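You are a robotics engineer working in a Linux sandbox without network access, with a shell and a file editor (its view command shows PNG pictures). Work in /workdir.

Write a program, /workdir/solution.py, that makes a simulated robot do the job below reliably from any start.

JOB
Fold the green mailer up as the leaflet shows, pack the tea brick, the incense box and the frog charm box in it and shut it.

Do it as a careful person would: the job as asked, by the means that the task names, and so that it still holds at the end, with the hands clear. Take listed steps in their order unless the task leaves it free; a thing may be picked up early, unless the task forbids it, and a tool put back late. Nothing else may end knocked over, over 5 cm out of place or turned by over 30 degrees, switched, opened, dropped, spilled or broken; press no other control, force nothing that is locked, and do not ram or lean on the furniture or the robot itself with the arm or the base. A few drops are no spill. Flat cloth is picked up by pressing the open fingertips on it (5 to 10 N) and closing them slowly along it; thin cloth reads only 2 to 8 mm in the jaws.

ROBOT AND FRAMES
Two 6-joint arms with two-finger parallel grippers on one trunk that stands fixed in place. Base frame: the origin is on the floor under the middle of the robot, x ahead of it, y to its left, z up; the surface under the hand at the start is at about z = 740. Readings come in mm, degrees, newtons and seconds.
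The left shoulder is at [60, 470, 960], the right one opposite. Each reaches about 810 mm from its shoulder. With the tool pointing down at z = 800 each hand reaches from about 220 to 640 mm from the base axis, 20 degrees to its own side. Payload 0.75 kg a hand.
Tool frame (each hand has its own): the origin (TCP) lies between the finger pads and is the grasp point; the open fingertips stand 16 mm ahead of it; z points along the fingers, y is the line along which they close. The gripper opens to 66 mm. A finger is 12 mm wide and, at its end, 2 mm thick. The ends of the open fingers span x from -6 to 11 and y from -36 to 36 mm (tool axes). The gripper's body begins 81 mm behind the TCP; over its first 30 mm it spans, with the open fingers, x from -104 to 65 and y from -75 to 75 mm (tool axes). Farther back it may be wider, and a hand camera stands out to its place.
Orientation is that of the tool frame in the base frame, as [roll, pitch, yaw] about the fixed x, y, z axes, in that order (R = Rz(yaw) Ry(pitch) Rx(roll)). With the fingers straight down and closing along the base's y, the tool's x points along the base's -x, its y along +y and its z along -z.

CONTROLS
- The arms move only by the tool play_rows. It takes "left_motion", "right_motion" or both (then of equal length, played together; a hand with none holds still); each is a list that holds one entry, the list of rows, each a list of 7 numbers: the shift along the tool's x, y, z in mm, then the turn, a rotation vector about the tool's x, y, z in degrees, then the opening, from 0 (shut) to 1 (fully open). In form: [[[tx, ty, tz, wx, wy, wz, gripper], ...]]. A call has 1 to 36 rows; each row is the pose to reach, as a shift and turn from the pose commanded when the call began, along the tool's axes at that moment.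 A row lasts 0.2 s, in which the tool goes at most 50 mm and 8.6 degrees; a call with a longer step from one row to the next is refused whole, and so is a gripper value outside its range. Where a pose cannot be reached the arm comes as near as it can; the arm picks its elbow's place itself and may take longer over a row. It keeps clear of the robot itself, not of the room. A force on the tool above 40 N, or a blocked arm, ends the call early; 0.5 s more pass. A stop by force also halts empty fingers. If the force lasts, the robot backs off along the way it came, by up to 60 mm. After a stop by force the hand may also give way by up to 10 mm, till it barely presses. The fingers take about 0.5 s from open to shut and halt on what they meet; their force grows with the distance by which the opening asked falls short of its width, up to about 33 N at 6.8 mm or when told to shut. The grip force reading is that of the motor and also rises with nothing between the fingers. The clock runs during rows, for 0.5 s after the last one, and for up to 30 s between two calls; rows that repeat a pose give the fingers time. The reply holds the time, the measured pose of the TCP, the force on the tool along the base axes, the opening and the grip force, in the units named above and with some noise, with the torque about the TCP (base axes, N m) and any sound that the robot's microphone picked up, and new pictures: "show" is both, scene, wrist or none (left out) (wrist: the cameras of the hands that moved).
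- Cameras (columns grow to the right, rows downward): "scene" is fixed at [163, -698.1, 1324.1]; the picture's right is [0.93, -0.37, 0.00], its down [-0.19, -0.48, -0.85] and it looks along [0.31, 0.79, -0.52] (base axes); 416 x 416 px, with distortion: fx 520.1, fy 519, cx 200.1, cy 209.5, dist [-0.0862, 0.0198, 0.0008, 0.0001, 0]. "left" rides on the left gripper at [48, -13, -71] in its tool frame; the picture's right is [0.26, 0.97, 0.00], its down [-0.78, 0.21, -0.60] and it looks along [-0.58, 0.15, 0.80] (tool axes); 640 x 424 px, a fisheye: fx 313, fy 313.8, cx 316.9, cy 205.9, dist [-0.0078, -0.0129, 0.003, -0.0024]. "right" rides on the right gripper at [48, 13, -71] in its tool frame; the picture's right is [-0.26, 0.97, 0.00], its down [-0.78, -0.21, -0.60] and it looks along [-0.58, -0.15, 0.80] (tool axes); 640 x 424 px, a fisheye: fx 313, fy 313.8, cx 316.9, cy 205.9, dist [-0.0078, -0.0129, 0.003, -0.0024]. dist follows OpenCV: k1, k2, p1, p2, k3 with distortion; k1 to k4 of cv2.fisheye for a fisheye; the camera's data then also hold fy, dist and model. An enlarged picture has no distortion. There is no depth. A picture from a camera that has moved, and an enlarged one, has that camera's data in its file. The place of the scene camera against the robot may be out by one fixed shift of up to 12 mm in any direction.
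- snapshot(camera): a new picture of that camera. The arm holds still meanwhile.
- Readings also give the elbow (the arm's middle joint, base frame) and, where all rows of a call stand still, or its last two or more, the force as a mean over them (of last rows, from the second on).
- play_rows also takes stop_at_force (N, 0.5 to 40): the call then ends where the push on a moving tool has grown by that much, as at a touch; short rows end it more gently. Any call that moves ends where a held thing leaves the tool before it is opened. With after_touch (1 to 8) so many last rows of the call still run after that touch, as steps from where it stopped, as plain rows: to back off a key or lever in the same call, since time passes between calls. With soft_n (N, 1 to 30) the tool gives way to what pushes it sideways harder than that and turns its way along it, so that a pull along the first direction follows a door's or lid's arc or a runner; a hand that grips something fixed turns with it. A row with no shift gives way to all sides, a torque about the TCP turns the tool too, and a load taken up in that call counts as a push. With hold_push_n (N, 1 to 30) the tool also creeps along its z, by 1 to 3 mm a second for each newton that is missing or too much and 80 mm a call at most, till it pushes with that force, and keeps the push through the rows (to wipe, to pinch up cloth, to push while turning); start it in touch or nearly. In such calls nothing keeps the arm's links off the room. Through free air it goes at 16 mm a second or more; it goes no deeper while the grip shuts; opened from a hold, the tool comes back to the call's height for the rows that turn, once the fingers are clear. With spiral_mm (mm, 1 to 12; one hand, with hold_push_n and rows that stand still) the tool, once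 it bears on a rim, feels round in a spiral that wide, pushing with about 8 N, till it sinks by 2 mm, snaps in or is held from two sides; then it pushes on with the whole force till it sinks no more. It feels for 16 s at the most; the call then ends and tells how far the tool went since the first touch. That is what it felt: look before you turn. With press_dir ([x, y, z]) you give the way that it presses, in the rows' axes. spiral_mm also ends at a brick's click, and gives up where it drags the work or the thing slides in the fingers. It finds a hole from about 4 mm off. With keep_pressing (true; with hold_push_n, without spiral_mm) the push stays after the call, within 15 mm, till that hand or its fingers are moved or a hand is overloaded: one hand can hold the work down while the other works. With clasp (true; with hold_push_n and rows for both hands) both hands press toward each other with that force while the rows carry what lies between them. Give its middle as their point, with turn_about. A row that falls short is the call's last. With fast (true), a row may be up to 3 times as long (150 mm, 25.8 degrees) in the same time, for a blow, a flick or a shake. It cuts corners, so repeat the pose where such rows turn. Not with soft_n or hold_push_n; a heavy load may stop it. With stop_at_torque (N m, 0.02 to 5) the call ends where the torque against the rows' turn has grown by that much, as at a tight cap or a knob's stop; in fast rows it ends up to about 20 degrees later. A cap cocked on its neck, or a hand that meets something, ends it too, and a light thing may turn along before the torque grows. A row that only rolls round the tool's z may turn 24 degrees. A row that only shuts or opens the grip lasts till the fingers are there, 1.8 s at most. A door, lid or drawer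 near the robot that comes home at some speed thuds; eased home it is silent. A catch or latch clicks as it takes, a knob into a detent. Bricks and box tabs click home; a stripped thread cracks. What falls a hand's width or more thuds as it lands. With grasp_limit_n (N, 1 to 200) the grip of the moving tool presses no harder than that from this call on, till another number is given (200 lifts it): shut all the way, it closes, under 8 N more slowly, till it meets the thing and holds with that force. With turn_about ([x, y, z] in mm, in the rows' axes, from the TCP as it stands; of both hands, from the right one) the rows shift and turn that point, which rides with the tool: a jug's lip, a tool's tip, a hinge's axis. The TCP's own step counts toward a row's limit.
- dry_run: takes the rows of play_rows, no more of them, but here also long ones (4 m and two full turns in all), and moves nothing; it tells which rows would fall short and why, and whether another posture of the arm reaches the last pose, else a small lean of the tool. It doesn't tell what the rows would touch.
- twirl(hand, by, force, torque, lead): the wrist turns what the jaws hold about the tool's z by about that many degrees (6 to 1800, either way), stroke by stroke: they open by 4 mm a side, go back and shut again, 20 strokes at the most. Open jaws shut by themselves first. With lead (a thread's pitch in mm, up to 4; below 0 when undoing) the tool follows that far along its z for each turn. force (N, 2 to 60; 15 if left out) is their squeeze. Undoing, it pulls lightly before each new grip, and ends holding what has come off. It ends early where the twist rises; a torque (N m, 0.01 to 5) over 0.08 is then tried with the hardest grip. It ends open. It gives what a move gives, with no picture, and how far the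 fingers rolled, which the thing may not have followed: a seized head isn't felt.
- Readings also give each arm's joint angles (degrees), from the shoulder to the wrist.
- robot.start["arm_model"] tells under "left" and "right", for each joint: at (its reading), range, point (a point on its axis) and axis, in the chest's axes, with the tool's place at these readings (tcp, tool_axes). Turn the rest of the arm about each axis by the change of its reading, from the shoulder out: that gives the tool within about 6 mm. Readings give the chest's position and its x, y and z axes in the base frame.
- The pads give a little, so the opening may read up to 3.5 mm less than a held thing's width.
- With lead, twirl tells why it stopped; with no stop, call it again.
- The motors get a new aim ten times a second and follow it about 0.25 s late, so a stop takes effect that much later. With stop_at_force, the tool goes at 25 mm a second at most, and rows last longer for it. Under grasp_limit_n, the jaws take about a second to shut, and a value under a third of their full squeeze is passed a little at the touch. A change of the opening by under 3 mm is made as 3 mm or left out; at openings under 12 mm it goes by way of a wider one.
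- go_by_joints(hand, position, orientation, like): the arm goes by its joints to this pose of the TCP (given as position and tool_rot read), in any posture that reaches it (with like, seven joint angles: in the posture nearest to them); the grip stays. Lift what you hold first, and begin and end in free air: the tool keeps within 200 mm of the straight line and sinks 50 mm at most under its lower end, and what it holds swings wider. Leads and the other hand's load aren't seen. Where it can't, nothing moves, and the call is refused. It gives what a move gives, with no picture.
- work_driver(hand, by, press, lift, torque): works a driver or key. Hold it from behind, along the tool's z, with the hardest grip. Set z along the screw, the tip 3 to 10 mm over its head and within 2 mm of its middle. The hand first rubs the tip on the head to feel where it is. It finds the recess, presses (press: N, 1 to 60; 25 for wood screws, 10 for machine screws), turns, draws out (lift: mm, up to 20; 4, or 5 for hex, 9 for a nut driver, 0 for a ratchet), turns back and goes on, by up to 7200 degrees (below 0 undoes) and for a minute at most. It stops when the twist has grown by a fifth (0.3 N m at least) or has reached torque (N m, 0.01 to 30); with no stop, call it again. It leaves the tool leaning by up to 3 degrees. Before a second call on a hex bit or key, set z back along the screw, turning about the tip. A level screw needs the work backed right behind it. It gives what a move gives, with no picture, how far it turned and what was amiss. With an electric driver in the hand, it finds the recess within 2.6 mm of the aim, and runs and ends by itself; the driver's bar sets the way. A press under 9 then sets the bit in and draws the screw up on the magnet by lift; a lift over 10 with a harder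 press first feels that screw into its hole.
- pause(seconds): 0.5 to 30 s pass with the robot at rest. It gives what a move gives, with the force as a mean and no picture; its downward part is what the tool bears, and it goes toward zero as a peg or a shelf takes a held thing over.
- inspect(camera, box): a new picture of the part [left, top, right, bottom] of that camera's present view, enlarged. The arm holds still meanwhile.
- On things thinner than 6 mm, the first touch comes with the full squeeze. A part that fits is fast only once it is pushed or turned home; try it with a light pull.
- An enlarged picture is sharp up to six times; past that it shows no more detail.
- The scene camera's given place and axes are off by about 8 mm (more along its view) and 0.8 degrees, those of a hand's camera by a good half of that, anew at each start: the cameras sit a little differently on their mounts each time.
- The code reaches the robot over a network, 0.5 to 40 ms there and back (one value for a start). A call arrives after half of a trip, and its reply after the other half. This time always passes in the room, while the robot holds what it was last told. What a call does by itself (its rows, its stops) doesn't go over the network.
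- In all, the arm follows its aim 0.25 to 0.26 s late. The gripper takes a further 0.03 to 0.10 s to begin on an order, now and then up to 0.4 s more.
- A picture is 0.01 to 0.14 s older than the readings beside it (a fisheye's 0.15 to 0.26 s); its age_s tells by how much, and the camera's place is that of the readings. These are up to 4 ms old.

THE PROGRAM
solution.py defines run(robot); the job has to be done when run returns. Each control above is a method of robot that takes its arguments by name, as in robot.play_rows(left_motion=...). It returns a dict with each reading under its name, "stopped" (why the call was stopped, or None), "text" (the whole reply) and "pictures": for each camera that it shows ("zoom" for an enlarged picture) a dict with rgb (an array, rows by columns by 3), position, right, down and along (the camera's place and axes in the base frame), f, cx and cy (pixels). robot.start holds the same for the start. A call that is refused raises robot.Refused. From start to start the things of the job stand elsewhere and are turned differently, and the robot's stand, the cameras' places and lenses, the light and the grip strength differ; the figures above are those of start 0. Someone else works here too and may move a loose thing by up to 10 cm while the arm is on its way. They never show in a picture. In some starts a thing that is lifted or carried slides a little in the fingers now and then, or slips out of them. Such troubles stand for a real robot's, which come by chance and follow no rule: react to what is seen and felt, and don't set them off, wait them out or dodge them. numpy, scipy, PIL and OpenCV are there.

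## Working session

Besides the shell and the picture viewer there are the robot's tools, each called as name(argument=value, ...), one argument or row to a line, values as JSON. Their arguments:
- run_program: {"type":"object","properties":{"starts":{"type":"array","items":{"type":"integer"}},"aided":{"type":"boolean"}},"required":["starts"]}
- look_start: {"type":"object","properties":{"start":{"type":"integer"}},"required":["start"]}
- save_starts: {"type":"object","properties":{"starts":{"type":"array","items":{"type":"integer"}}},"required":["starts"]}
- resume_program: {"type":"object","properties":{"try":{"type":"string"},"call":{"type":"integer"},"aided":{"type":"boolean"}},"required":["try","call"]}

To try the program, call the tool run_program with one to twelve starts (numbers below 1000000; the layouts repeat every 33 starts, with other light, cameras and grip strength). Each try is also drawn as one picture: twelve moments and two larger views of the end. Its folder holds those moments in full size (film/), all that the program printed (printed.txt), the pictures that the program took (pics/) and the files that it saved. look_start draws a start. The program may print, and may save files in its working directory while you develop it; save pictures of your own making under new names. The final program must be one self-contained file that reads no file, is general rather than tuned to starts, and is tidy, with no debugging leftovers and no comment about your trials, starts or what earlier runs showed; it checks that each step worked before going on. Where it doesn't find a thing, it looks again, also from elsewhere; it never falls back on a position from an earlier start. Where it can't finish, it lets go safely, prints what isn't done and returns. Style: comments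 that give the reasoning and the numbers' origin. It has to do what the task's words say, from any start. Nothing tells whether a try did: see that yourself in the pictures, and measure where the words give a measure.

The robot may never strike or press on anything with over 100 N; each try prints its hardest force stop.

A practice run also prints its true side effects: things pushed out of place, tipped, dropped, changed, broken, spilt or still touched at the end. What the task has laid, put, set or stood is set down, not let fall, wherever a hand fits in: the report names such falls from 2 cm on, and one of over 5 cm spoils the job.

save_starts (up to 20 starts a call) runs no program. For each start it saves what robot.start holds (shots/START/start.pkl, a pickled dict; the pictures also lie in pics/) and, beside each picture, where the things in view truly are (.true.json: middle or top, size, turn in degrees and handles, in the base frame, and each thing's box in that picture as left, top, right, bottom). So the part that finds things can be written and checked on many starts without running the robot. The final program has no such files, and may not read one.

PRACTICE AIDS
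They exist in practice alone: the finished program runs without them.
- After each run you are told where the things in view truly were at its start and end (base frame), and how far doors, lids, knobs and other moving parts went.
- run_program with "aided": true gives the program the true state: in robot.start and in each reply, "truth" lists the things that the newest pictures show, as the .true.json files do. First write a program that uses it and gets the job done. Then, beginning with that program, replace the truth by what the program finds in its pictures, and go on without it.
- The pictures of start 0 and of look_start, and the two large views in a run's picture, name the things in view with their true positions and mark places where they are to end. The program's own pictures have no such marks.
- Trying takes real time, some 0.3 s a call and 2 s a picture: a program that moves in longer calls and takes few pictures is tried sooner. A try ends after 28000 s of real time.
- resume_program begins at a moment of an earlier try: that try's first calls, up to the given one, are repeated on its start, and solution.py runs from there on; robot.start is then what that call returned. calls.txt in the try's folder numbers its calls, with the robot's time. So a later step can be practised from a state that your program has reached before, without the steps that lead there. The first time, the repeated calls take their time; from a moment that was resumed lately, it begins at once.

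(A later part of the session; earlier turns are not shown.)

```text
truly, at the end (base frame, mm): green mailer right wall top middle [397.0, -81.0, 808.0], turned to 93.4 degrees (shut 90.0, open 0.0); green mailer left wall top middle [403.0, 89.0, 808.0], turned to 94.6 degrees (shut 90.0, open 0.0); green mailer right outer wall middle [397.0, -84.0, 775.0], turned to 89.6 degrees (shut 90.0, open 0.0); green mailer right lid wing middle [400.0, -72.0, 782.0], turned to 91.7 degrees (shut 90.0, open 0.0); green mailer right inner wall middle [398.0, -77.0, 775.0], turned to 86.0 degrees (shut 90.0, open 0.0); green mailer left outer wall middle [403.0, 93.0, 775.0], turned to 89.6 degrees (shut 90.0, open 0.0); green mailer left lid wing middle [405.0, 80.0, 782.0], turned to 93.6 degrees (shut 90.0, open 0.0); green mailer left inner wall middle [403.0, 86.0, 775.0], turned to 84.7 degrees (shut 90.0, open 0.0); green mailer lid middle [401.0, 4.0, 806.0], turned to 91.5 degrees (shut 90.0, open 0.0); green mailer front wall middle [349.0, 6.0, 775.0], turned to 89.2 degrees (shut 90.0, open 0.0); green mailer tuck flap middle [352.0, 6.0, 774.0], turned to 88.1 degrees (shut 90.0, open 0.0); green mailer back wall middle [450.0, 3.0, 775.0], turned to 91.1 degrees (shut 90.0, open 0.0); small yellow cup middle [360.0, -500.0, 759.0], turned -90.0 degrees; white mug lid middle [345.0, 490.0, 755.0], turned -90.0 degrees; small teal cup middle [450.0, -500.0, 759.0], turned -90.0 degrees; small white cup middle [540.0, -500.0, 759.0], turned -90.0 degrees
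truly, parts that move: green mailer right lid wing turns from 90 (shut) to 0 (open) degrees: 0 at the start, 0 to 167.6 on the way, 91.7 at the end; green mailer right back ear turns from 90 (shut) to 0 (open) degrees: 0 at the start, -29.5 to 169 on the way, 89.5 at the end; green mailer left outer wall turns from 90 (shut) to 0 (open) degrees: -0 at the start, -0.1 to 90.4 on the way, 89.6 at the end; green mailer left wall top turns from 90 (shut) to 0 (open) degrees: -0 at the start, -0.2 to 104 on the way, 94.6 at the end; green mailer left back ear turns from 90 (shut) to 0 (open) degrees: 0 at the start, -29.5 to 168.7 on the way, 89.5 at the end; green mailer right inner wall turns from 90 (shut) to 0 (open) degrees: -0 at the start, -0 to 112.2 on the way, 86 at the end; green mailer left front ear turns from 90 (shut) to 0 (open) degrees: -0 at the start, -28.5 to 171.9 on the way, 89.4 at the end; green mailer right wall top turns from 90 (shut) to 0 (open) degrees: -0 at the start, -0.5 to 102.8 on the way, 93.4 at the end
A setback in standing the back wall up: the right hand cannot make its stroke.
A setback in packing the incense box: the incense box cannot be gripped.
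END 818 2347.3

start 104: the program ran to its end; ended at 2060 s after 707 calls; force stops 0; side effects: none; picture: runs/122_start104/film.png
truly, at the start (base frame, mm): green mailer middle [309.0, 30.0, 741.0], turned -84.0 degrees; tea brick middle [446.0, 246.0, 748.0], turned 71.0 degrees; green mailer inside top [313.0, 30.0, 743.0], turned -84.0 degrees; incense box middle [415.0, -252.0, 748.0], turned -166.0 degrees; frog charm box middle [293.0, -269.0, 748.0], turned 23.0 degrees; green mailer right inner wall middle [328.0, -164.0, 741.0], turned to -0.0 degrees (shut 90.0, open 0.0); green mailer right wall top middle [324.0, -128.0, 741.0], turned to -0.0 degrees (shut 90.0, open 0.0); green mailer right outer wall middle [321.0, -92.0, 741.0], turned to -0.0 degrees (shut 90.0, open 0.0); green mailer right back ear middle [401.0, -69.0, 741.0], turned to 0.0 degrees (shut 90.0, open 0.0); green mailer right lid wing middle [484.0, -55.0, 741.0], turned to 0.0 degrees (shut 90.0, open 0.0); green mailer right front ear middle [237.0, -85.0, 741.0], turned to -0.0 degrees (shut 90.0, open 0.0); green mailer back wall middle [392.0, 38.0, 741.0], turned to -0.0 degrees (shut 90.0, open 0.0); green mailer left outer wall middle [296.0, 151.0, 741.0], turned to -0.0 degrees (shut 90.0, open 0.0); green mailer left front ear middle [216.0, 128.0, 741.0], turned to -0.0 degrees (shut 90.0, open 0.0); green mailer lid middle [474.0, 46.0, 741.0], turned to -0.0 degrees (shut 90.0, open 0.0); green mailer front wall middle [225.0, 21.0, 741.0], turned to 0.0 degrees (shut 90.0, open 0.0)
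truly, at the end (base frame, mm): green mailer right wall top middle [402.0, -88.0, 808.0], turned to 94.7 degrees (shut 90.0, open 0.0); green mailer left wall top middle [411.0, 82.0, 808.0], turned to 94.9 degrees (shut 90.0, open 0.0); green mailer left outer wall middle [411.0, 85.0, 775.0], turned to 89.6 degrees (shut 90.0, open 0.0); green mailer right outer wall middle [402.0, -91.0, 775.0], turned to 89.6 degrees (shut 90.0, open 0.0); green mailer right lid wing middle [404.0, -80.0, 782.0], turned to 89.1 degrees (shut 90.0, open 0.0); green mailer left lid wing middle [412.0, 72.0, 782.0], turned to 92.9 degrees (shut 90.0, open 0.0); green mailer left inner wall middle [411.0, 78.0, 775.0], turned to 84.5 degrees (shut 90.0, open 0.0); green mailer right inner wall middle [402.0, -84.0, 775.0], turned to 84.7 degrees (shut 90.0, open 0.0); green mailer lid middle [407.0, -3.0, 806.0], turned to 91.5 degrees (shut 90.0, open 0.0); green mailer front wall middle [356.0, 0.0, 775.0], turned to 89.2 degrees (shut 90.0, open 0.0); green mailer tuck flap middle [359.0, -1.0, 774.0], turned to 88.1 degrees (shut 90.0, open 0.0); green mailer back wall middle [456.0, -6.0, 775.0], turned to 91.1 degrees (shut 90.0, open 0.0); small teal cup middle [400.0, -450.0, 759.0], turned -90.0 degrees; small yellow cup middle [310.0, -450.0, 759.0], turned -90.0 degrees; small white cup middle [490.0, -450.0, 759.0], turned -90.0 degrees; leaflet middle [695.0, 146.0, 873.0], turned -81.0 degrees
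truly, parts that move: green mailer right inner wall turns from 90 (shut) to 0 (open) degrees: -0 at the start, -0 to 112.5 on the way, 84.7 at the end; green mailer right wall top turns from 90 (shut) to 0 (open) degrees: -0 at the start, -0.1 to 98.9 on the way, 94.7 at the end; green mailer right outer wall turns from 90 (shut) to 0 (open) degrees: -0 at the start, -0 to 90.4 on the way, 89.6 at the end; green mailer right back ear turns from 90 (shut) to 0 (open) degrees: 0 at the start, -33.7 to 170 on the way, 89.5 at the end; green mailer right lid wing turns from 90 (shut) to 0 (open) degrees: 0 at the start, 0 to 166.4 on the way, 89.1 at the end; green mailer right front ear turns from 90 (shut) to 0 (open) degrees: -0 at the start, -26.9 to 171.3 on the way, 89.4 at the end; green mailer back wall turns from 90 (shut) to 0 (open) degrees: -0 at the start, -0 to 150.6 on the way, 91.1 at the end; green mailer left outer wall turns from 90 (shut) to 0 (open) degrees: -0 at the start, -0 to 90.4 on the way, 89.6 at the end
END 707 2060.0

start 105: the program ran to its end; ended at 2241 s after 802 calls; force stops 0; side effects: none; picture: runs/122_start105/film.png
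truly, at the start (base frame, mm): green mailer middle [260.0, 7.0, 741.0], turned -93.0 degrees; tea brick middle [424.0, 247.0, 748.0], turned -97.0 degrees; green mailer inside top [264.0, 6.0, 743.0], turned -93.0 degrees; incense box middle [340.0, -283.0, 748.0], turned -109.0 degrees; frog charm box middle [465.0, -219.0, 748.0], turned 24.0 degrees; green mailer left back ear middle [348.0, 108.0, 741.0], turned to 0.0 degrees (shut 90.0, open 0.0); green mailer left outer wall middle [267.0, 128.0, 741.0], turned to -0.0 degrees (shut 90.0, open 0.0); green mailer left lid wing middle [431.0, 98.0, 741.0], turned to 0.0 degrees (shut 90.0, open 0.0); green mailer left wall top middle [269.0, 165.0, 741.0], turned to -0.0 degrees (shut 90.0, open 0.0); green mailer back wall middle [344.0, 1.0, 741.0], turned to -0.0 degrees (shut 90.0, open 0.0); green mailer left inner wall middle [271.0, 201.0, 741.0], turned to -0.0 degrees (shut 90.0, open 0.0); green mailer right lid wing middle [419.0, -105.0, 741.0], turned to 0.0 degrees (shut 90.0, open 0.0); green mailer lid middle [426.0, -4.0, 741.0], turned to -0.0 degrees (shut 90.0, open 0.0); green mailer right back ear middle [336.0, -105.0, 741.0], turned to 0.0 degrees (shut 90.0, open 0.0); small teal cup middle [400.0, -450.0, 759.0], turned -90.0 degrees; green mailer left front ear middle [184.0, 118.0, 741.0], turned to -0.0 degrees (shut 90.0, open 0.0)
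truly, at the end (base frame, mm): green mailer right wall top middle [401.0, -87.0, 808.0], turned to 94.7 degrees (shut 90.0, open 0.0); green mailer left wall top middle [412.0, 84.0, 808.0], turned to 94.8 degrees (shut 90.0, open 0.0); green mailer right outer wall middle [400.0, -90.0, 775.0], turned to 89.6 degrees (shut 90.0, open 0.0); green mailer right lid wing middle [403.0, -79.0, 782.0], turned to 89.7 degrees (shut 90.0, open 0.0); green mailer right inner wall middle [401.0, -83.0, 775.0], turned to 84.6 degrees (shut 90.0, open 0.0); green mailer left outer wall middle [412.0, 87.0, 775.0], turned to 89.6 degrees (shut 90.0, open 0.0); green mailer left lid wing middle [413.0, 74.0, 782.0], turned to 92.2 degrees (shut 90.0, open 0.0); green mailer left inner wall middle [412.0, 80.0, 775.0], turned to 84.5 degrees (shut 90.0, open 0.0); green mailer lid middle [406.0, -2.0, 806.0], turned to 91.5 degrees (shut 90.0, open 0.0); green mailer front wall middle [355.0, 2.0, 775.0], turned to 89.2 degrees (shut 90.0, open 0.0); green mailer back wall middle [456.0, -5.0, 775.0], turned to 91.1 degrees (shut 90.0, open 0.0); small teal cup middle [400.0, -450.0, 759.0], turned -90.0 degrees; small yellow cup middle [310.0, -450.0, 759.0], turned -90.0 degrees; small white cup middle [490.0, -450.0, 759.0], turned -90.0 degrees; stepped side middle [425.0, -540.0, 811.0], turned -90.0 degrees; leaflet middle [718.0, 129.0, 873.0], turned -88.0 degrees
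truly, parts that move: green mailer left back ear turns from 90 (shut) to 0 (open) degrees: 0 at the start, -32.4 to 172 on the way, 89.5 at the end; green mailer left outer wall turns from 90 (shut) to 0 (open) degrees: -0 at the start, -1.2 to 90.6 on the way, 89.6 at the end; green mailer left lid wing turns from 90 (shut) to 0 (open) degrees: 0 at the start, 0 to 170.3 on the way, 92.2 at the end; green mailer left wall top turns from 90 (shut) to 0 (open) degrees: -0 at the start, -0.3 to 95.2 on the way, 94.8 at the end; green mailer back wall turns from 90 (shut) to 0 (open) degrees: -0 at the start, -0 to 150.1 on the way, 91.1 at the end; green mailer left inner wall turns from 90 (shut) to 0 (open) degrees: -0 at the start, -0 to 111.4 on the way, 84.5 at the end; green mailer right lid wing turns from 90 (shut) to 0 (open) degrees: 0 at the start, -0.5 to 166 on the way, 89.7 at the end; green mailer lid turns from 90 (shut) to 0 (open) degrees: -0 at the start, -3.1 to 91.5 on the way, 91.5 at the end
A setback in setting the tea brick aside: a move was cut short: stopped in row 7 (left hand): the held thing left the tool; the commanded pose is now the measured one.
A setback in standing the back wall up: the right hand cannot make its stroke.
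A setback in packing the tea brick: a move was cut short: stopped in row 5 (left hand): the held thing left the tool; the commanded pose is now the measured one.
A setback in packing the incense box: a move was cut short: stopped in row 16 (right hand): the held thing left the tool; the commanded pose is now the measured one.
END 802 2241.2

start 106: the program ran to its end; ended at 2026 s after 696 calls; force stops 0; side effects: none; picture: runs/122_start106/film.png
truly, at the start (base frame, mm): green mailer middle [317.0, 63.0, 741.0], turned -125.0 degrees; tea brick middle [414.0, 347.0, 748.0], turned -149.0 degrees; green mailer inside top [320.0, 61.0, 743.0], turned -125.0 degrees; incense box middle [614.0, -191.0, 748.0], turned 3.0 degrees; frog charm box middle [319.0, -303.0, 748.0], turned 161.0 degrees; green mailer left front ear middle [311.0, 198.0, 741.0], turned to -0.0 degrees (shut 90.0, open 0.0); green mailer left outer wall middle [387.0, 163.0, 741.0], turned to -0.0 degrees (shut 90.0, open 0.0); green mailer front wall middle [248.0, 111.0, 741.0], turned to 0.0 degrees (shut 90.0, open 0.0); green mailer right back ear middle [323.0, -72.0, 741.0], turned to 0.0 degrees (shut 90.0, open 0.0); green mailer right lid wing middle [394.0, -116.0, 741.0], turned to 0.0 degrees (shut 90.0, open 0.0); green mailer left wall top middle [408.0, 193.0, 741.0], turned to -0.0 degrees (shut 90.0, open 0.0); green mailer left back ear middle [446.0, 103.0, 741.0], turned to 0.0 degrees (shut 90.0, open 0.0); green mailer left inner wall middle [429.0, 222.0, 741.0], turned to -0.0 degrees (shut 90.0, open 0.0); green mailer back wall middle [386.0, 14.0, 741.0], turned to -0.0 degrees (shut 90.0, open 0.0); green mailer right wall top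 middle [226.0, -67.0, 741.0], turned to -0.0 degrees (shut 90.0, open 0.0); green mailer right outer wall middle [247.0, -37.0, 741.0], turned to -0.0 degrees (shut 90.0, open 0.0)
truly, at the end (base frame, mm): green mailer right wall top middle [417.0, -99.0, 808.0], turned to 94.8 degrees (shut 90.0, open 0.0); green mailer left wall top middle [410.0, 72.0, 808.0], turned to 94.8 degrees (shut 90.0, open 0.0); green mailer right outer wall middle [417.0, -102.0, 775.0], turned to 89.6 degrees (shut 90.0, open 0.0); green mailer right lid wing middle [418.0, -89.0, 782.0], turned to 93.4 degrees (shut 90.0, open 0.0); green mailer left outer wall middle [410.0, 75.0, 775.0], turned to 89.6 degrees (shut 90.0, open 0.0); green mailer right inner wall middle [417.0, -95.0, 775.0], turned to 84.5 degrees (shut 90.0, open 0.0); green mailer left lid wing middle [412.0, 63.0, 782.0], turned to 91.0 degrees (shut 90.0, open 0.0); green mailer left inner wall middle [410.0, 68.0, 775.0], turned to 84.6 degrees (shut 90.0, open 0.0); green mailer lid middle [414.0, -14.0, 806.0], turned to 91.4 degrees (shut 90.0, open 0.0); green mailer front wall middle [363.0, -16.0, 775.0], turned to 89.2 degrees (shut 90.0, open 0.0); green mailer tuck flap middle [366.0, -15.0, 774.0], turned to 88.2 degrees (shut 90.0, open 0.0); green mailer back wall middle [463.0, -12.0, 775.0], turned to 91.1 degrees (shut 90.0, open 0.0); small yellow cup middle [360.0, -450.0, 759.0], turned -90.0 degrees; small teal cup middle [450.0, -450.0, 759.0], turned -90.0 degrees; small white cup middle [540.0, -450.0, 759.0], turned -90.0 degrees; white mug lid middle [345.0, 540.0, 755.0], turned -90.0 degrees
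truly, parts that move: green mailer left front ear turns from 90 (shut) to 0 (open) degrees: -0 at the start, -25.9 to 171.1 on the way, 89.4 at the end; green mailer left outer wall turns from 90 (shut) to 0 (open) degrees: -0 at the start, -0 to 90.4 on the way, 89.6 at the end; green mailer front wall turns from 90 (shut) to 0 (open) degrees: 0 at the start, 0 to 148.1 on the way, 89.2 at the end; green mailer right back ear turns from 90 (shut) to 0 (open) degrees: 0 at the start, -32.9 to 169.5 on the way, 89.4 at the end; green mailer right lid wing turns from 90 (shut) to 0 (open) degrees: 0 at the start, 0 to 168.9 on the way, 93.4 at the end; green mailer left wall top turns from 90 (shut) to 0 (open) degrees: -0 at the start, -0.5 to 103.5 on the way, 94.8 at the end; green mailer left back ear turns from 90 (shut) to 0 (open) degrees: 0 at the start, -32.9 to 172 on the way, 89.5 at the end; green mailer left inner wall turns from 90 (shut) to 0 (open) degrees: -0 at the start, -0 to 113.7 on the way, 84.6 at the end
END 696 2025.8

start 107: the program ran to its end; ended at 2211 s after 763 calls; force stops 0; side effects: none; picture: runs/122_start107/film.png
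truly, at the start (base frame, mm): green mailer middle [319.0, 35.0, 741.0], turned -99.0 degrees; tea brick middle [484.0, 343.0, 748.0], turned -163.0 degrees; green mailer inside top [323.0, 34.0, 743.0], turned -99.0 degrees; incense box middle [451.0, -265.0, 748.0], turned -13.0 degrees; frog charm box middle [531.0, -176.0, 748.0], turned 119.0 degrees; green mailer left back ear middle [418.0, 127.0, 741.0], turned to 0.0 degrees (shut 90.0, open 0.0); green mailer left outer wall middle [339.0, 155.0, 741.0], turned to -0.0 degrees (shut 90.0, open 0.0); green mailer left wall top middle [345.0, 191.0, 741.0], turned to -0.0 degrees (shut 90.0, open 0.0); green mailer left inner wall middle [351.0, 227.0, 741.0], turned to -0.0 degrees (shut 90.0, open 0.0); green mailer left lid wing middle [499.0, 107.0, 741.0], turned to 0.0 degrees (shut 90.0, open 0.0); green mailer back wall middle [402.0, 21.0, 741.0], turned to -0.0 degrees (shut 90.0, open 0.0); green mailer left front ear middle [255.0, 154.0, 741.0], turned to -0.0 degrees (shut 90.0, open 0.0); green mailer lid middle [483.0, 7.0, 741.0], turned to -0.0 degrees (shut 90.0, open 0.0); green mailer front wall middle [236.0, 48.0, 741.0], turned to 0.0 degrees (shut 90.0, open 0.0); green mailer right inner wall middle [287.0, -157.0, 741.0], turned to -0.0 degrees (shut 90.0, open 0.0); green mailer right wall top middle [293.0, -122.0, 741.0], turned to -0.0 degrees (shut 90.0, open 0.0)
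truly, at the end (base frame, mm): green mailer left wall top middle [393.0, 90.0, 808.0], turned to 93.7 degrees (shut 90.0, open 0.0); green mailer right wall top middle [397.0, -80.0, 809.0], turned to 89.6 degrees (shut 90.0, open 0.0); green mailer left outer wall middle [393.0, 94.0, 775.0], turned to 89.6 degrees (shut 90.0, open 0.0); green mailer left lid wing middle [396.0, 80.0, 782.0], turned to 93.8 degrees (shut 90.0, open 0.0); green mailer left inner wall middle [394.0, 86.0, 775.0], turned to 85.7 degrees (shut 90.0, open 0.0); green mailer right outer wall middle [397.0, -84.0, 775.0], turned to 89.6 degrees (shut 90.0, open 0.0); green mailer right lid wing middle [398.0, -72.0, 782.0], turned to 90.0 degrees (shut 90.0, open 0.0); green mailer right inner wall middle [397.0, -76.0, 776.0], turned to 89.8 degrees (shut 90.0, open 0.0); green mailer lid middle [395.0, 5.0, 806.0], turned to 91.5 degrees (shut 90.0, open 0.0); small yellow cup middle [360.0, -400.0, 759.0], turned -90.0 degrees; small teal cup middle [450.0, -400.0, 759.0], turned -90.0 degrees; green mailer front wall middle [344.0, 4.0, 775.0], turned to 89.2 degrees (shut 90.0, open 0.0); green mailer back wall middle [445.0, 6.0, 775.0], turned to 91.1 degrees (shut 90.0, open 0.0); small white cup middle [540.0, -400.0, 759.0], turned -90.0 degrees; stepped side middle [475.0, -490.0, 811.0], turned -90.0 degrees; board rest middle [475.0, -525.0, 749.0], turned -90.0 degrees
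truly, parts that move: green mailer left back ear turns from 90 (shut) to 0 (open) degrees: 0 at the start, -28.2 to 169.1 on the way, 89.5 at the end; green mailer left outer wall turns from 90 (shut) to 0 (open) degrees: -0 at the start, -0 to 90.5 on the way, 89.6 at the end; green mailer left wall top turns from 90 (shut) to 0 (open) degrees: -0 at the start, -0.3 to 95.6 on the way, 93.7 at the end; green mailer left inner wall turns from 90 (shut) to 0 (open) degrees: -0 at the start, -0 to 112.4 on the way, 85.7 at the end; green mailer left lid wing turns from 90 (shut) to 0 (open) degrees: 0 at the start, 0 to 172 on the way, 93.8 at the end; green mailer back wall turns from 90 (shut) to 0 (open) degrees: -0 at the start, -0 to 148.9 on the way, 91.1 at the end; green mailer left front ear turns from 90 (shut) to 0 (open) degrees: -0 at the start, -26.5 to 172 on the way, 89.4 at the end; green mailer lid turns from 90 (shut) to 0 (open) degrees: -0 at the start, -2.5 to 91.5 on the way, 91.5 at the end
A setback in standing the back wall up: the right hand cannot make its stroke.
A setback in packing the frog charm box: a move was cut short: stopped in row 9 (right hand): the held thing left the tool; the commanded pose is now the measured one.
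END 763 2211.2

start 108: the program ran to its end; ended at 2049 s after 717 calls; force stops 0; side effects: none; picture: runs/122_start108/film.png
truly, at the start (base frame, mm): green mailer middle [341.0, -35.0, 741.0], turned -89.0 degrees; tea brick middle [485.0, 315.0, 748.0], turned 140.0 degrees; green mailer inside top [345.0, -35.0, 743.0], turned -89.0 degrees; incense box middle [612.0, -179.0, 748.0], turned 156.0 degrees; frog charm box middle [458.0, -210.0, 748.0], turned -148.0 degrees; green mailer left outer wall middle [338.0, 87.0, 741.0], turned to -0.0 degrees (shut 90.0, open 0.0); green mailer left wall top middle [337.0, 124.0, 741.0], turned to -0.0 degrees (shut 90.0, open 0.0); green mailer left inner wall middle [336.0, 160.0, 741.0], turned to -0.0 degrees (shut 90.0, open 0.0); green mailer left back ear middle [421.0, 74.0, 741.0], turned to 0.0 degrees (shut 90.0, open 0.0); green mailer left front ear middle [256.0, 70.0, 741.0], turned to -0.0 degrees (shut 90.0, open 0.0); green mailer back wall middle [425.0, -33.0, 741.0], turned to -0.0 degrees (shut 90.0, open 0.0); green mailer front wall middle [257.0, -37.0, 741.0], turned to -0.0 degrees (shut 90.0, open 0.0); green mailer left lid wing middle [504.0, 71.0, 741.0], turned to 0.0 degrees (shut 90.0, open 0.0); green mailer right wall top middle [345.0, -194.0, 741.0], turned to -0.0 degrees (shut 90.0, open 0.0); green mailer right inner wall middle [346.0, -230.0, 741.0], turned to -0.0 degrees (shut 90.0, open 0.0); green mailer right outer wall middle [344.0, -157.0, 741.0], turned to -0.0 degrees (shut 90.0, open 0.0)
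truly, at the end (base frame, mm): green mailer left wall top middle [421.0, 94.0, 808.0], turned to 94.9 degrees (shut 90.0, open 0.0); green mailer right wall top middle [408.0, -76.0, 808.0], turned to 94.2 degrees (shut 90.0, open 0.0); green mailer left outer wall middle [422.0, 97.0, 775.0], turned to 89.6 degrees (shut 90.0, open 0.0); green mailer left lid wing middle [423.0, 84.0, 782.0], turned to 93.1 degrees (shut 90.0, open 0.0); green mailer right outer wall middle [408.0, -80.0, 775.0], turned to 89.6 degrees (shut 90.0, open 0.0); green mailer left inner wall middle [421.0, 90.0, 775.0], turned to 84.5 degrees (shut 90.0, open 0.0); green mailer right lid wing middle [411.0, -68.0, 782.0], turned to 89.7 degrees (shut 90.0, open 0.0); green mailer right inner wall middle [409.0, -72.0, 775.0], turned to 85.2 degrees (shut 90.0, open 0.0); green mailer lid middle [415.0, 9.0, 806.0], turned to 91.5 degrees (shut 90.0, open 0.0); green mailer front wall middle [364.0, 13.0, 775.0], turned to 89.2 degrees (shut 90.0, open 0.0); green mailer back wall middle [465.0, 5.0, 775.0], turned to 91.1 degrees (shut 90.0, open 0.0); small yellow cup middle [410.0, -450.0, 759.0], turned -90.0 degrees; small teal cup middle [500.0, -450.0, 759.0], turned -90.0 degrees; small white cup middle [590.0, -450.0, 759.0], turned -90.0 degrees; white mug lid middle [395.0, 540.0, 755.0], turned -90.0 degrees; stepped side middle [525.0, -540.0, 811.0], turned -90.0 degrees
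truly, parts that move: green mailer left outer wall turns from 90 (shut) to 0 (open) degrees: -0 at the start, -0 to 90.4 on the way, 89.6 at the end; green mailer left wall top turns from 90 (shut) to 0 (open) degrees: -0 at the start, -0.5 to 112 on the way, 94.9 at the end; green mailer left inner wall turns from 90 (shut) to 0 (open) degrees: -0 at the start, -0 to 99.1 on the way, 84.5 at the end; green mailer left back ear turns from 90 (shut) to 0 (open) degrees: 0 at the start, -29.1 to 170 on the way, 89.5 at the end; green mailer left front ear turns from 90 (shut) to 0 (open) degrees: -0 at the start, -25.9 to 172 on the way, 89.4 at the end; green mailer back wall turns from 90 (shut) to 0 (open) degrees: -0 at the start, -0.1 to 149.2 on the way, 91.1 at the end; green mailer front wall turns from 90 (shut) to 0 (open) degrees: -0 at the start, -0 to 148.1 on the way, 89.2 at the end; green mailer left lid wing turns from 90 (shut) to 0 (open) degrees: 0 at the start, 0 to 171.4 on the way, 93.1 at the end
END 717 2049.0

start 109: the program ran to its end; ended at 2015 s after 675 calls; force stops 0; side effects: none; picture: runs/122_start109/film.png
truly, at the start (base frame, mm): green mailer middle [307.0, 92.0, 741.0], turned -106.0 degrees; tea brick middle [493.0, 357.0, 748.0], turned 175.0 degrees; green mailer inside top [311.0, 90.0, 743.0], turned -106.0 degrees; incense box middle [469.0, -150.0, 748.0], turned -18.0 degrees; frog charm box middle [554.0, -191.0, 748.0], turned -7.0 degrees; green mailer right back ear middle [356.0, -35.0, 741.0], turned to 0.0 degrees (shut 90.0, open 0.0); green mailer right wall top middle [262.0, -61.0, 741.0], turned to -0.0 degrees (shut 90.0, open 0.0); green mailer right outer wall middle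 [272.0, -25.0, 741.0], turned to -0.0 degrees (shut 90.0, open 0.0); green mailer right inner wall middle [252.0, -95.0, 741.0], turned to -0.0 degrees (shut 90.0, open 0.0); green mailer right lid wing middle [437.0, -53.0, 741.0], turned to 0.0 degrees (shut 90.0, open 0.0); green mailer back wall middle [387.0, 68.0, 741.0], turned to -0.0 degrees (shut 90.0, open 0.0); green mailer right front ear middle [197.0, 12.0, 741.0], turned to -0.0 degrees (shut 90.0, open 0.0); green mailer lid middle [466.0, 44.0, 741.0], turned to -0.0 degrees (shut 90.0, open 0.0); green mailer left outer wall middle [341.0, 209.0, 741.0], turned to -0.0 degrees (shut 90.0, open 0.0); green mailer left wall top middle [352.0, 244.0, 741.0], turned to -0.0 degrees (shut 90.0, open 0.0); green mailer left inner wall middle [362.0, 278.0, 741.0], turned to -0.0 degrees (shut 90.0, open 0.0)
truly, at the end (base frame, mm): green mailer left wall top middle [396.0, 85.0, 808.0], turned to 94.8 degrees (shut 90.0, open 0.0); green mailer right wall top middle [407.0, -85.0, 808.0], turned to 94.8 degrees (shut 90.0, open 0.0); green mailer left outer wall middle [396.0, 88.0, 775.0], turned to 89.6 degrees (shut 90.0, open 0.0); green mailer left lid wing middle [399.0, 76.0, 782.0], turned to 92.2 degrees (shut 90.0, open 0.0); green mailer left inner wall middle [396.0, 81.0, 775.0], turned to 84.6 degrees (shut 90.0, open 0.0); green mailer right outer wall middle [407.0, -88.0, 775.0], turned to 89.6 degrees (shut 90.0, open 0.0); green mailer right lid wing middle [408.0, -76.0, 782.0], turned to 91.0 degrees (shut 90.0, open 0.0); green mailer right inner wall middle [407.0, -81.0, 775.0], turned to 84.6 degrees (shut 90.0, open 0.0); green mailer lid middle [402.0, 0.0, 806.0], turned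 to 91.5 degrees (shut 90.0, open 0.0); small yellow cup middle [360.0, -400.0, 759.0], turned -90.0 degrees; small teal cup middle [450.0, -400.0, 759.0], turned -90.0 degrees; green mailer front wall middle [351.0, -3.0, 775.0], turned to 89.2 degrees (shut 90.0, open 0.0); green mailer back wall middle [451.0, 3.0, 775.0], turned to 91.1 degrees (shut 90.0, open 0.0); small white cup middle [540.0, -400.0, 759.0], turned -90.0 degrees; stepped side middle [475.0, -490.0, 811.0], turned -90.0 degrees; board rest middle [475.0, -525.0, 749.0], turned -90.0 degrees
truly, parts that move: green mailer right back ear turns from 90 (shut) to 0 (open) degrees: 0 at the start, -32.3 to 170.2 on the way, 89.5 at the end; green mailer right wall top turns from 90 (shut) to 0 (open) degrees: -0 at the start, -0.7 to 111.7 on the way, 94.8 at the end; green mailer right outer wall turns from 90 (shut) to 0 (open) degrees: -0 at the start, -0 to 90.4 on the way, 89.6 at the end; green mailer right inner wall turns from 90 (shut) to 0 (open) degrees: -0 at the start, -0 to 110.6 on the way, 84.6 at the end; green mailer right lid wing turns from 90 (shut) to 0 (open) degrees: 0 at the start, 0 to 166.8 on the way, 91 at the end; green mailer back wall turns from 90 (shut) to 0 (open) degrees: -0 at the start, -0 to 150.1 on the way, 91.1 at the end; green mailer right front ear turns from 90 (shut) to 0 (open) degrees: -0 at the start, -29.2 to 171.2 on the way, 89.4 at the end; green mailer lid turns from 90 (shut) to 0 (open) degrees: -0 at the start, -1.9 to 91.5 on the way, 91.5 at the end
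END 675 2014.7
```

```bash
cd /workdir/src; ls -la; wc -l *.py; cat mk.sh
```

```text
total 204
drwxr-xr-x  2 agent agent  4096 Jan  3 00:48 .
drwxr-xr-x 10 agent agent  4096 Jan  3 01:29 ..
-rw-r--r--  1 agent agent  2061 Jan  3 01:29 a_math.py
-rw-r--r--  1 agent agent  9249 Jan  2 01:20 b_arm.py
-rw-r--r--  1 agent agent  8095 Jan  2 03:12 c_card.py
-rw-r--r--  1 agent agent 21899 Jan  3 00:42 d_see.py
-rw-r--r--  1 agent agent  3637 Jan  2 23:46 dry.py
-rw-r--r--  1 agent agent 15906 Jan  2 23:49 e_move.py
-rw-r--r--  1 agent agent  2397 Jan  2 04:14 f_job.py
-rw-r--r--  1 agent agent 30207 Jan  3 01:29 g_fold.py
-rw-r--r--  1 agent agent  6615 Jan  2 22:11 h_shut.py
-rw-r--r--  1 agent agent 11041 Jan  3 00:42 i_pack.py
-rw-r--r--  1 agent agent  8124 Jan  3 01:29 j_plan.py
-rw-r--r--  1 agent agent  3524 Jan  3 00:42 k_look.py
-rwxr-xr-x  1 agent agent  1392 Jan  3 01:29 mk.sh
-rw-r--r--  1 agent agent   835 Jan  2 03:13 s_run.py
-rw-r--r--  1 agent agent   198 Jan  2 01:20 t1.py
-rw-r--r--  1 agent agent   329 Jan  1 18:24 t2.py
-rw-r--r--  1 agent agent   438 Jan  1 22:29 t3.py
-rw-r--r--  1 agent agent   602 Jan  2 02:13 t4.py
-rw-r--r--  1 agent agent  1564 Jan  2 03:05 t5.py
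-rw-r--r--  1 agent agent   610 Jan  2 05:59 t6.py
-rw-r--r--  1 agent agent   948 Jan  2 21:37 t7.py
-rw-r--r--  1 agent agent   475 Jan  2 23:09 t8.py
-rw-r--r--  1 agent agent   394 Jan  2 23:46 t9.py
-rw-r--r--  1 agent agent   429 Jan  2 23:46 ta.py
-rw-r--r--  1 agent agent    64 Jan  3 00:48 tb.py
-rw-r--r--  1 agent agent  7130 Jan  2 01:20 z_dev.py
    79 a_math.py
   168 b_arm.py
   162 c_card.py
   373 d_see.py
    61 dry.py
   300 e_move.py
    41 f_job.py
   503 g_fold.py
   111 h_shut.py
   195 i_pack.py
   162 j_plan.py
    72 k_look.py
    16 s_run.py
     5 t1.py
     5 t2.py
     5 t3.py
     9 t4.py
    30 t5.py
     8 t6.py
    15 t7.py
     8 t8.py
     6 t9.py
     6 ta.py
     3 tb.py
    90 z_dev.py
  2433 total
#!/bin/bash
# [ST="088_start25@382 088_start5@side1"] mk.sh trial.py embeds those states;  mk.sh alone builds the final program
cd /workdir/src; cat [a-s]_*.py > ../solution.py
if [ -n "$1" ]; then
  if [ -n "$ST" ]; then python3 - >> ../solution.py <<PY
import glob,sys,os,pickle
out=[]
for spec in '$ST'.split():
    d,name=spec.split('@'); d='/workdir/runs/'+d; marks=[l.split() for l in open(d+'/marks.txt')]
    n=int(name if name.isdigit() else dict(marks)[name]); f=f'{d}/at_{n}.pkl'
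    if not os.path.exists(f):
        st=pickle.load(open(d+'/state_%s.pkl'%[m for m,c in marks if int(c)<=n][-1],'rb'))
        e=[x for x in pickle.load(open(d+'/log.pkl','rb')) if x['n']==n][0]
        if name.isdigit():
            for k in(1,-1): st['arms'][k].update(e['arm'][k])
            st['mailer']=e['mailer']; st['rest'].update(n=n,side=e['side'],seen={},t=e.get('time',0))
        pickle.dump(st,open(f,'wb'))
    out.append(open(f,'rb').read()); print(spec,n,file=sys.stderr)
print('STATE=',out)
PY
  fi
  cat z_dev.py "$@" >> ../solution.py
else
  sed -i -E '/^\s*self\.(report\w*|peek\w*|mark)\(/d' ../solution.py
  python3 - <<'PY'
import re
s=open('/workdir/solution.py').read()
s=re.sub(r'(?<=\S)\n+(    # -- )',r'\n\n\1',s)
s=re.sub(r'(?<=\S)\n+(# ------|def run)',r'\n\n\n\1',s)
open('/workdir/solution.py','w').write(s.rstrip()+'\n')
PY
fi
python3 -m py_compile ../solution.py
```

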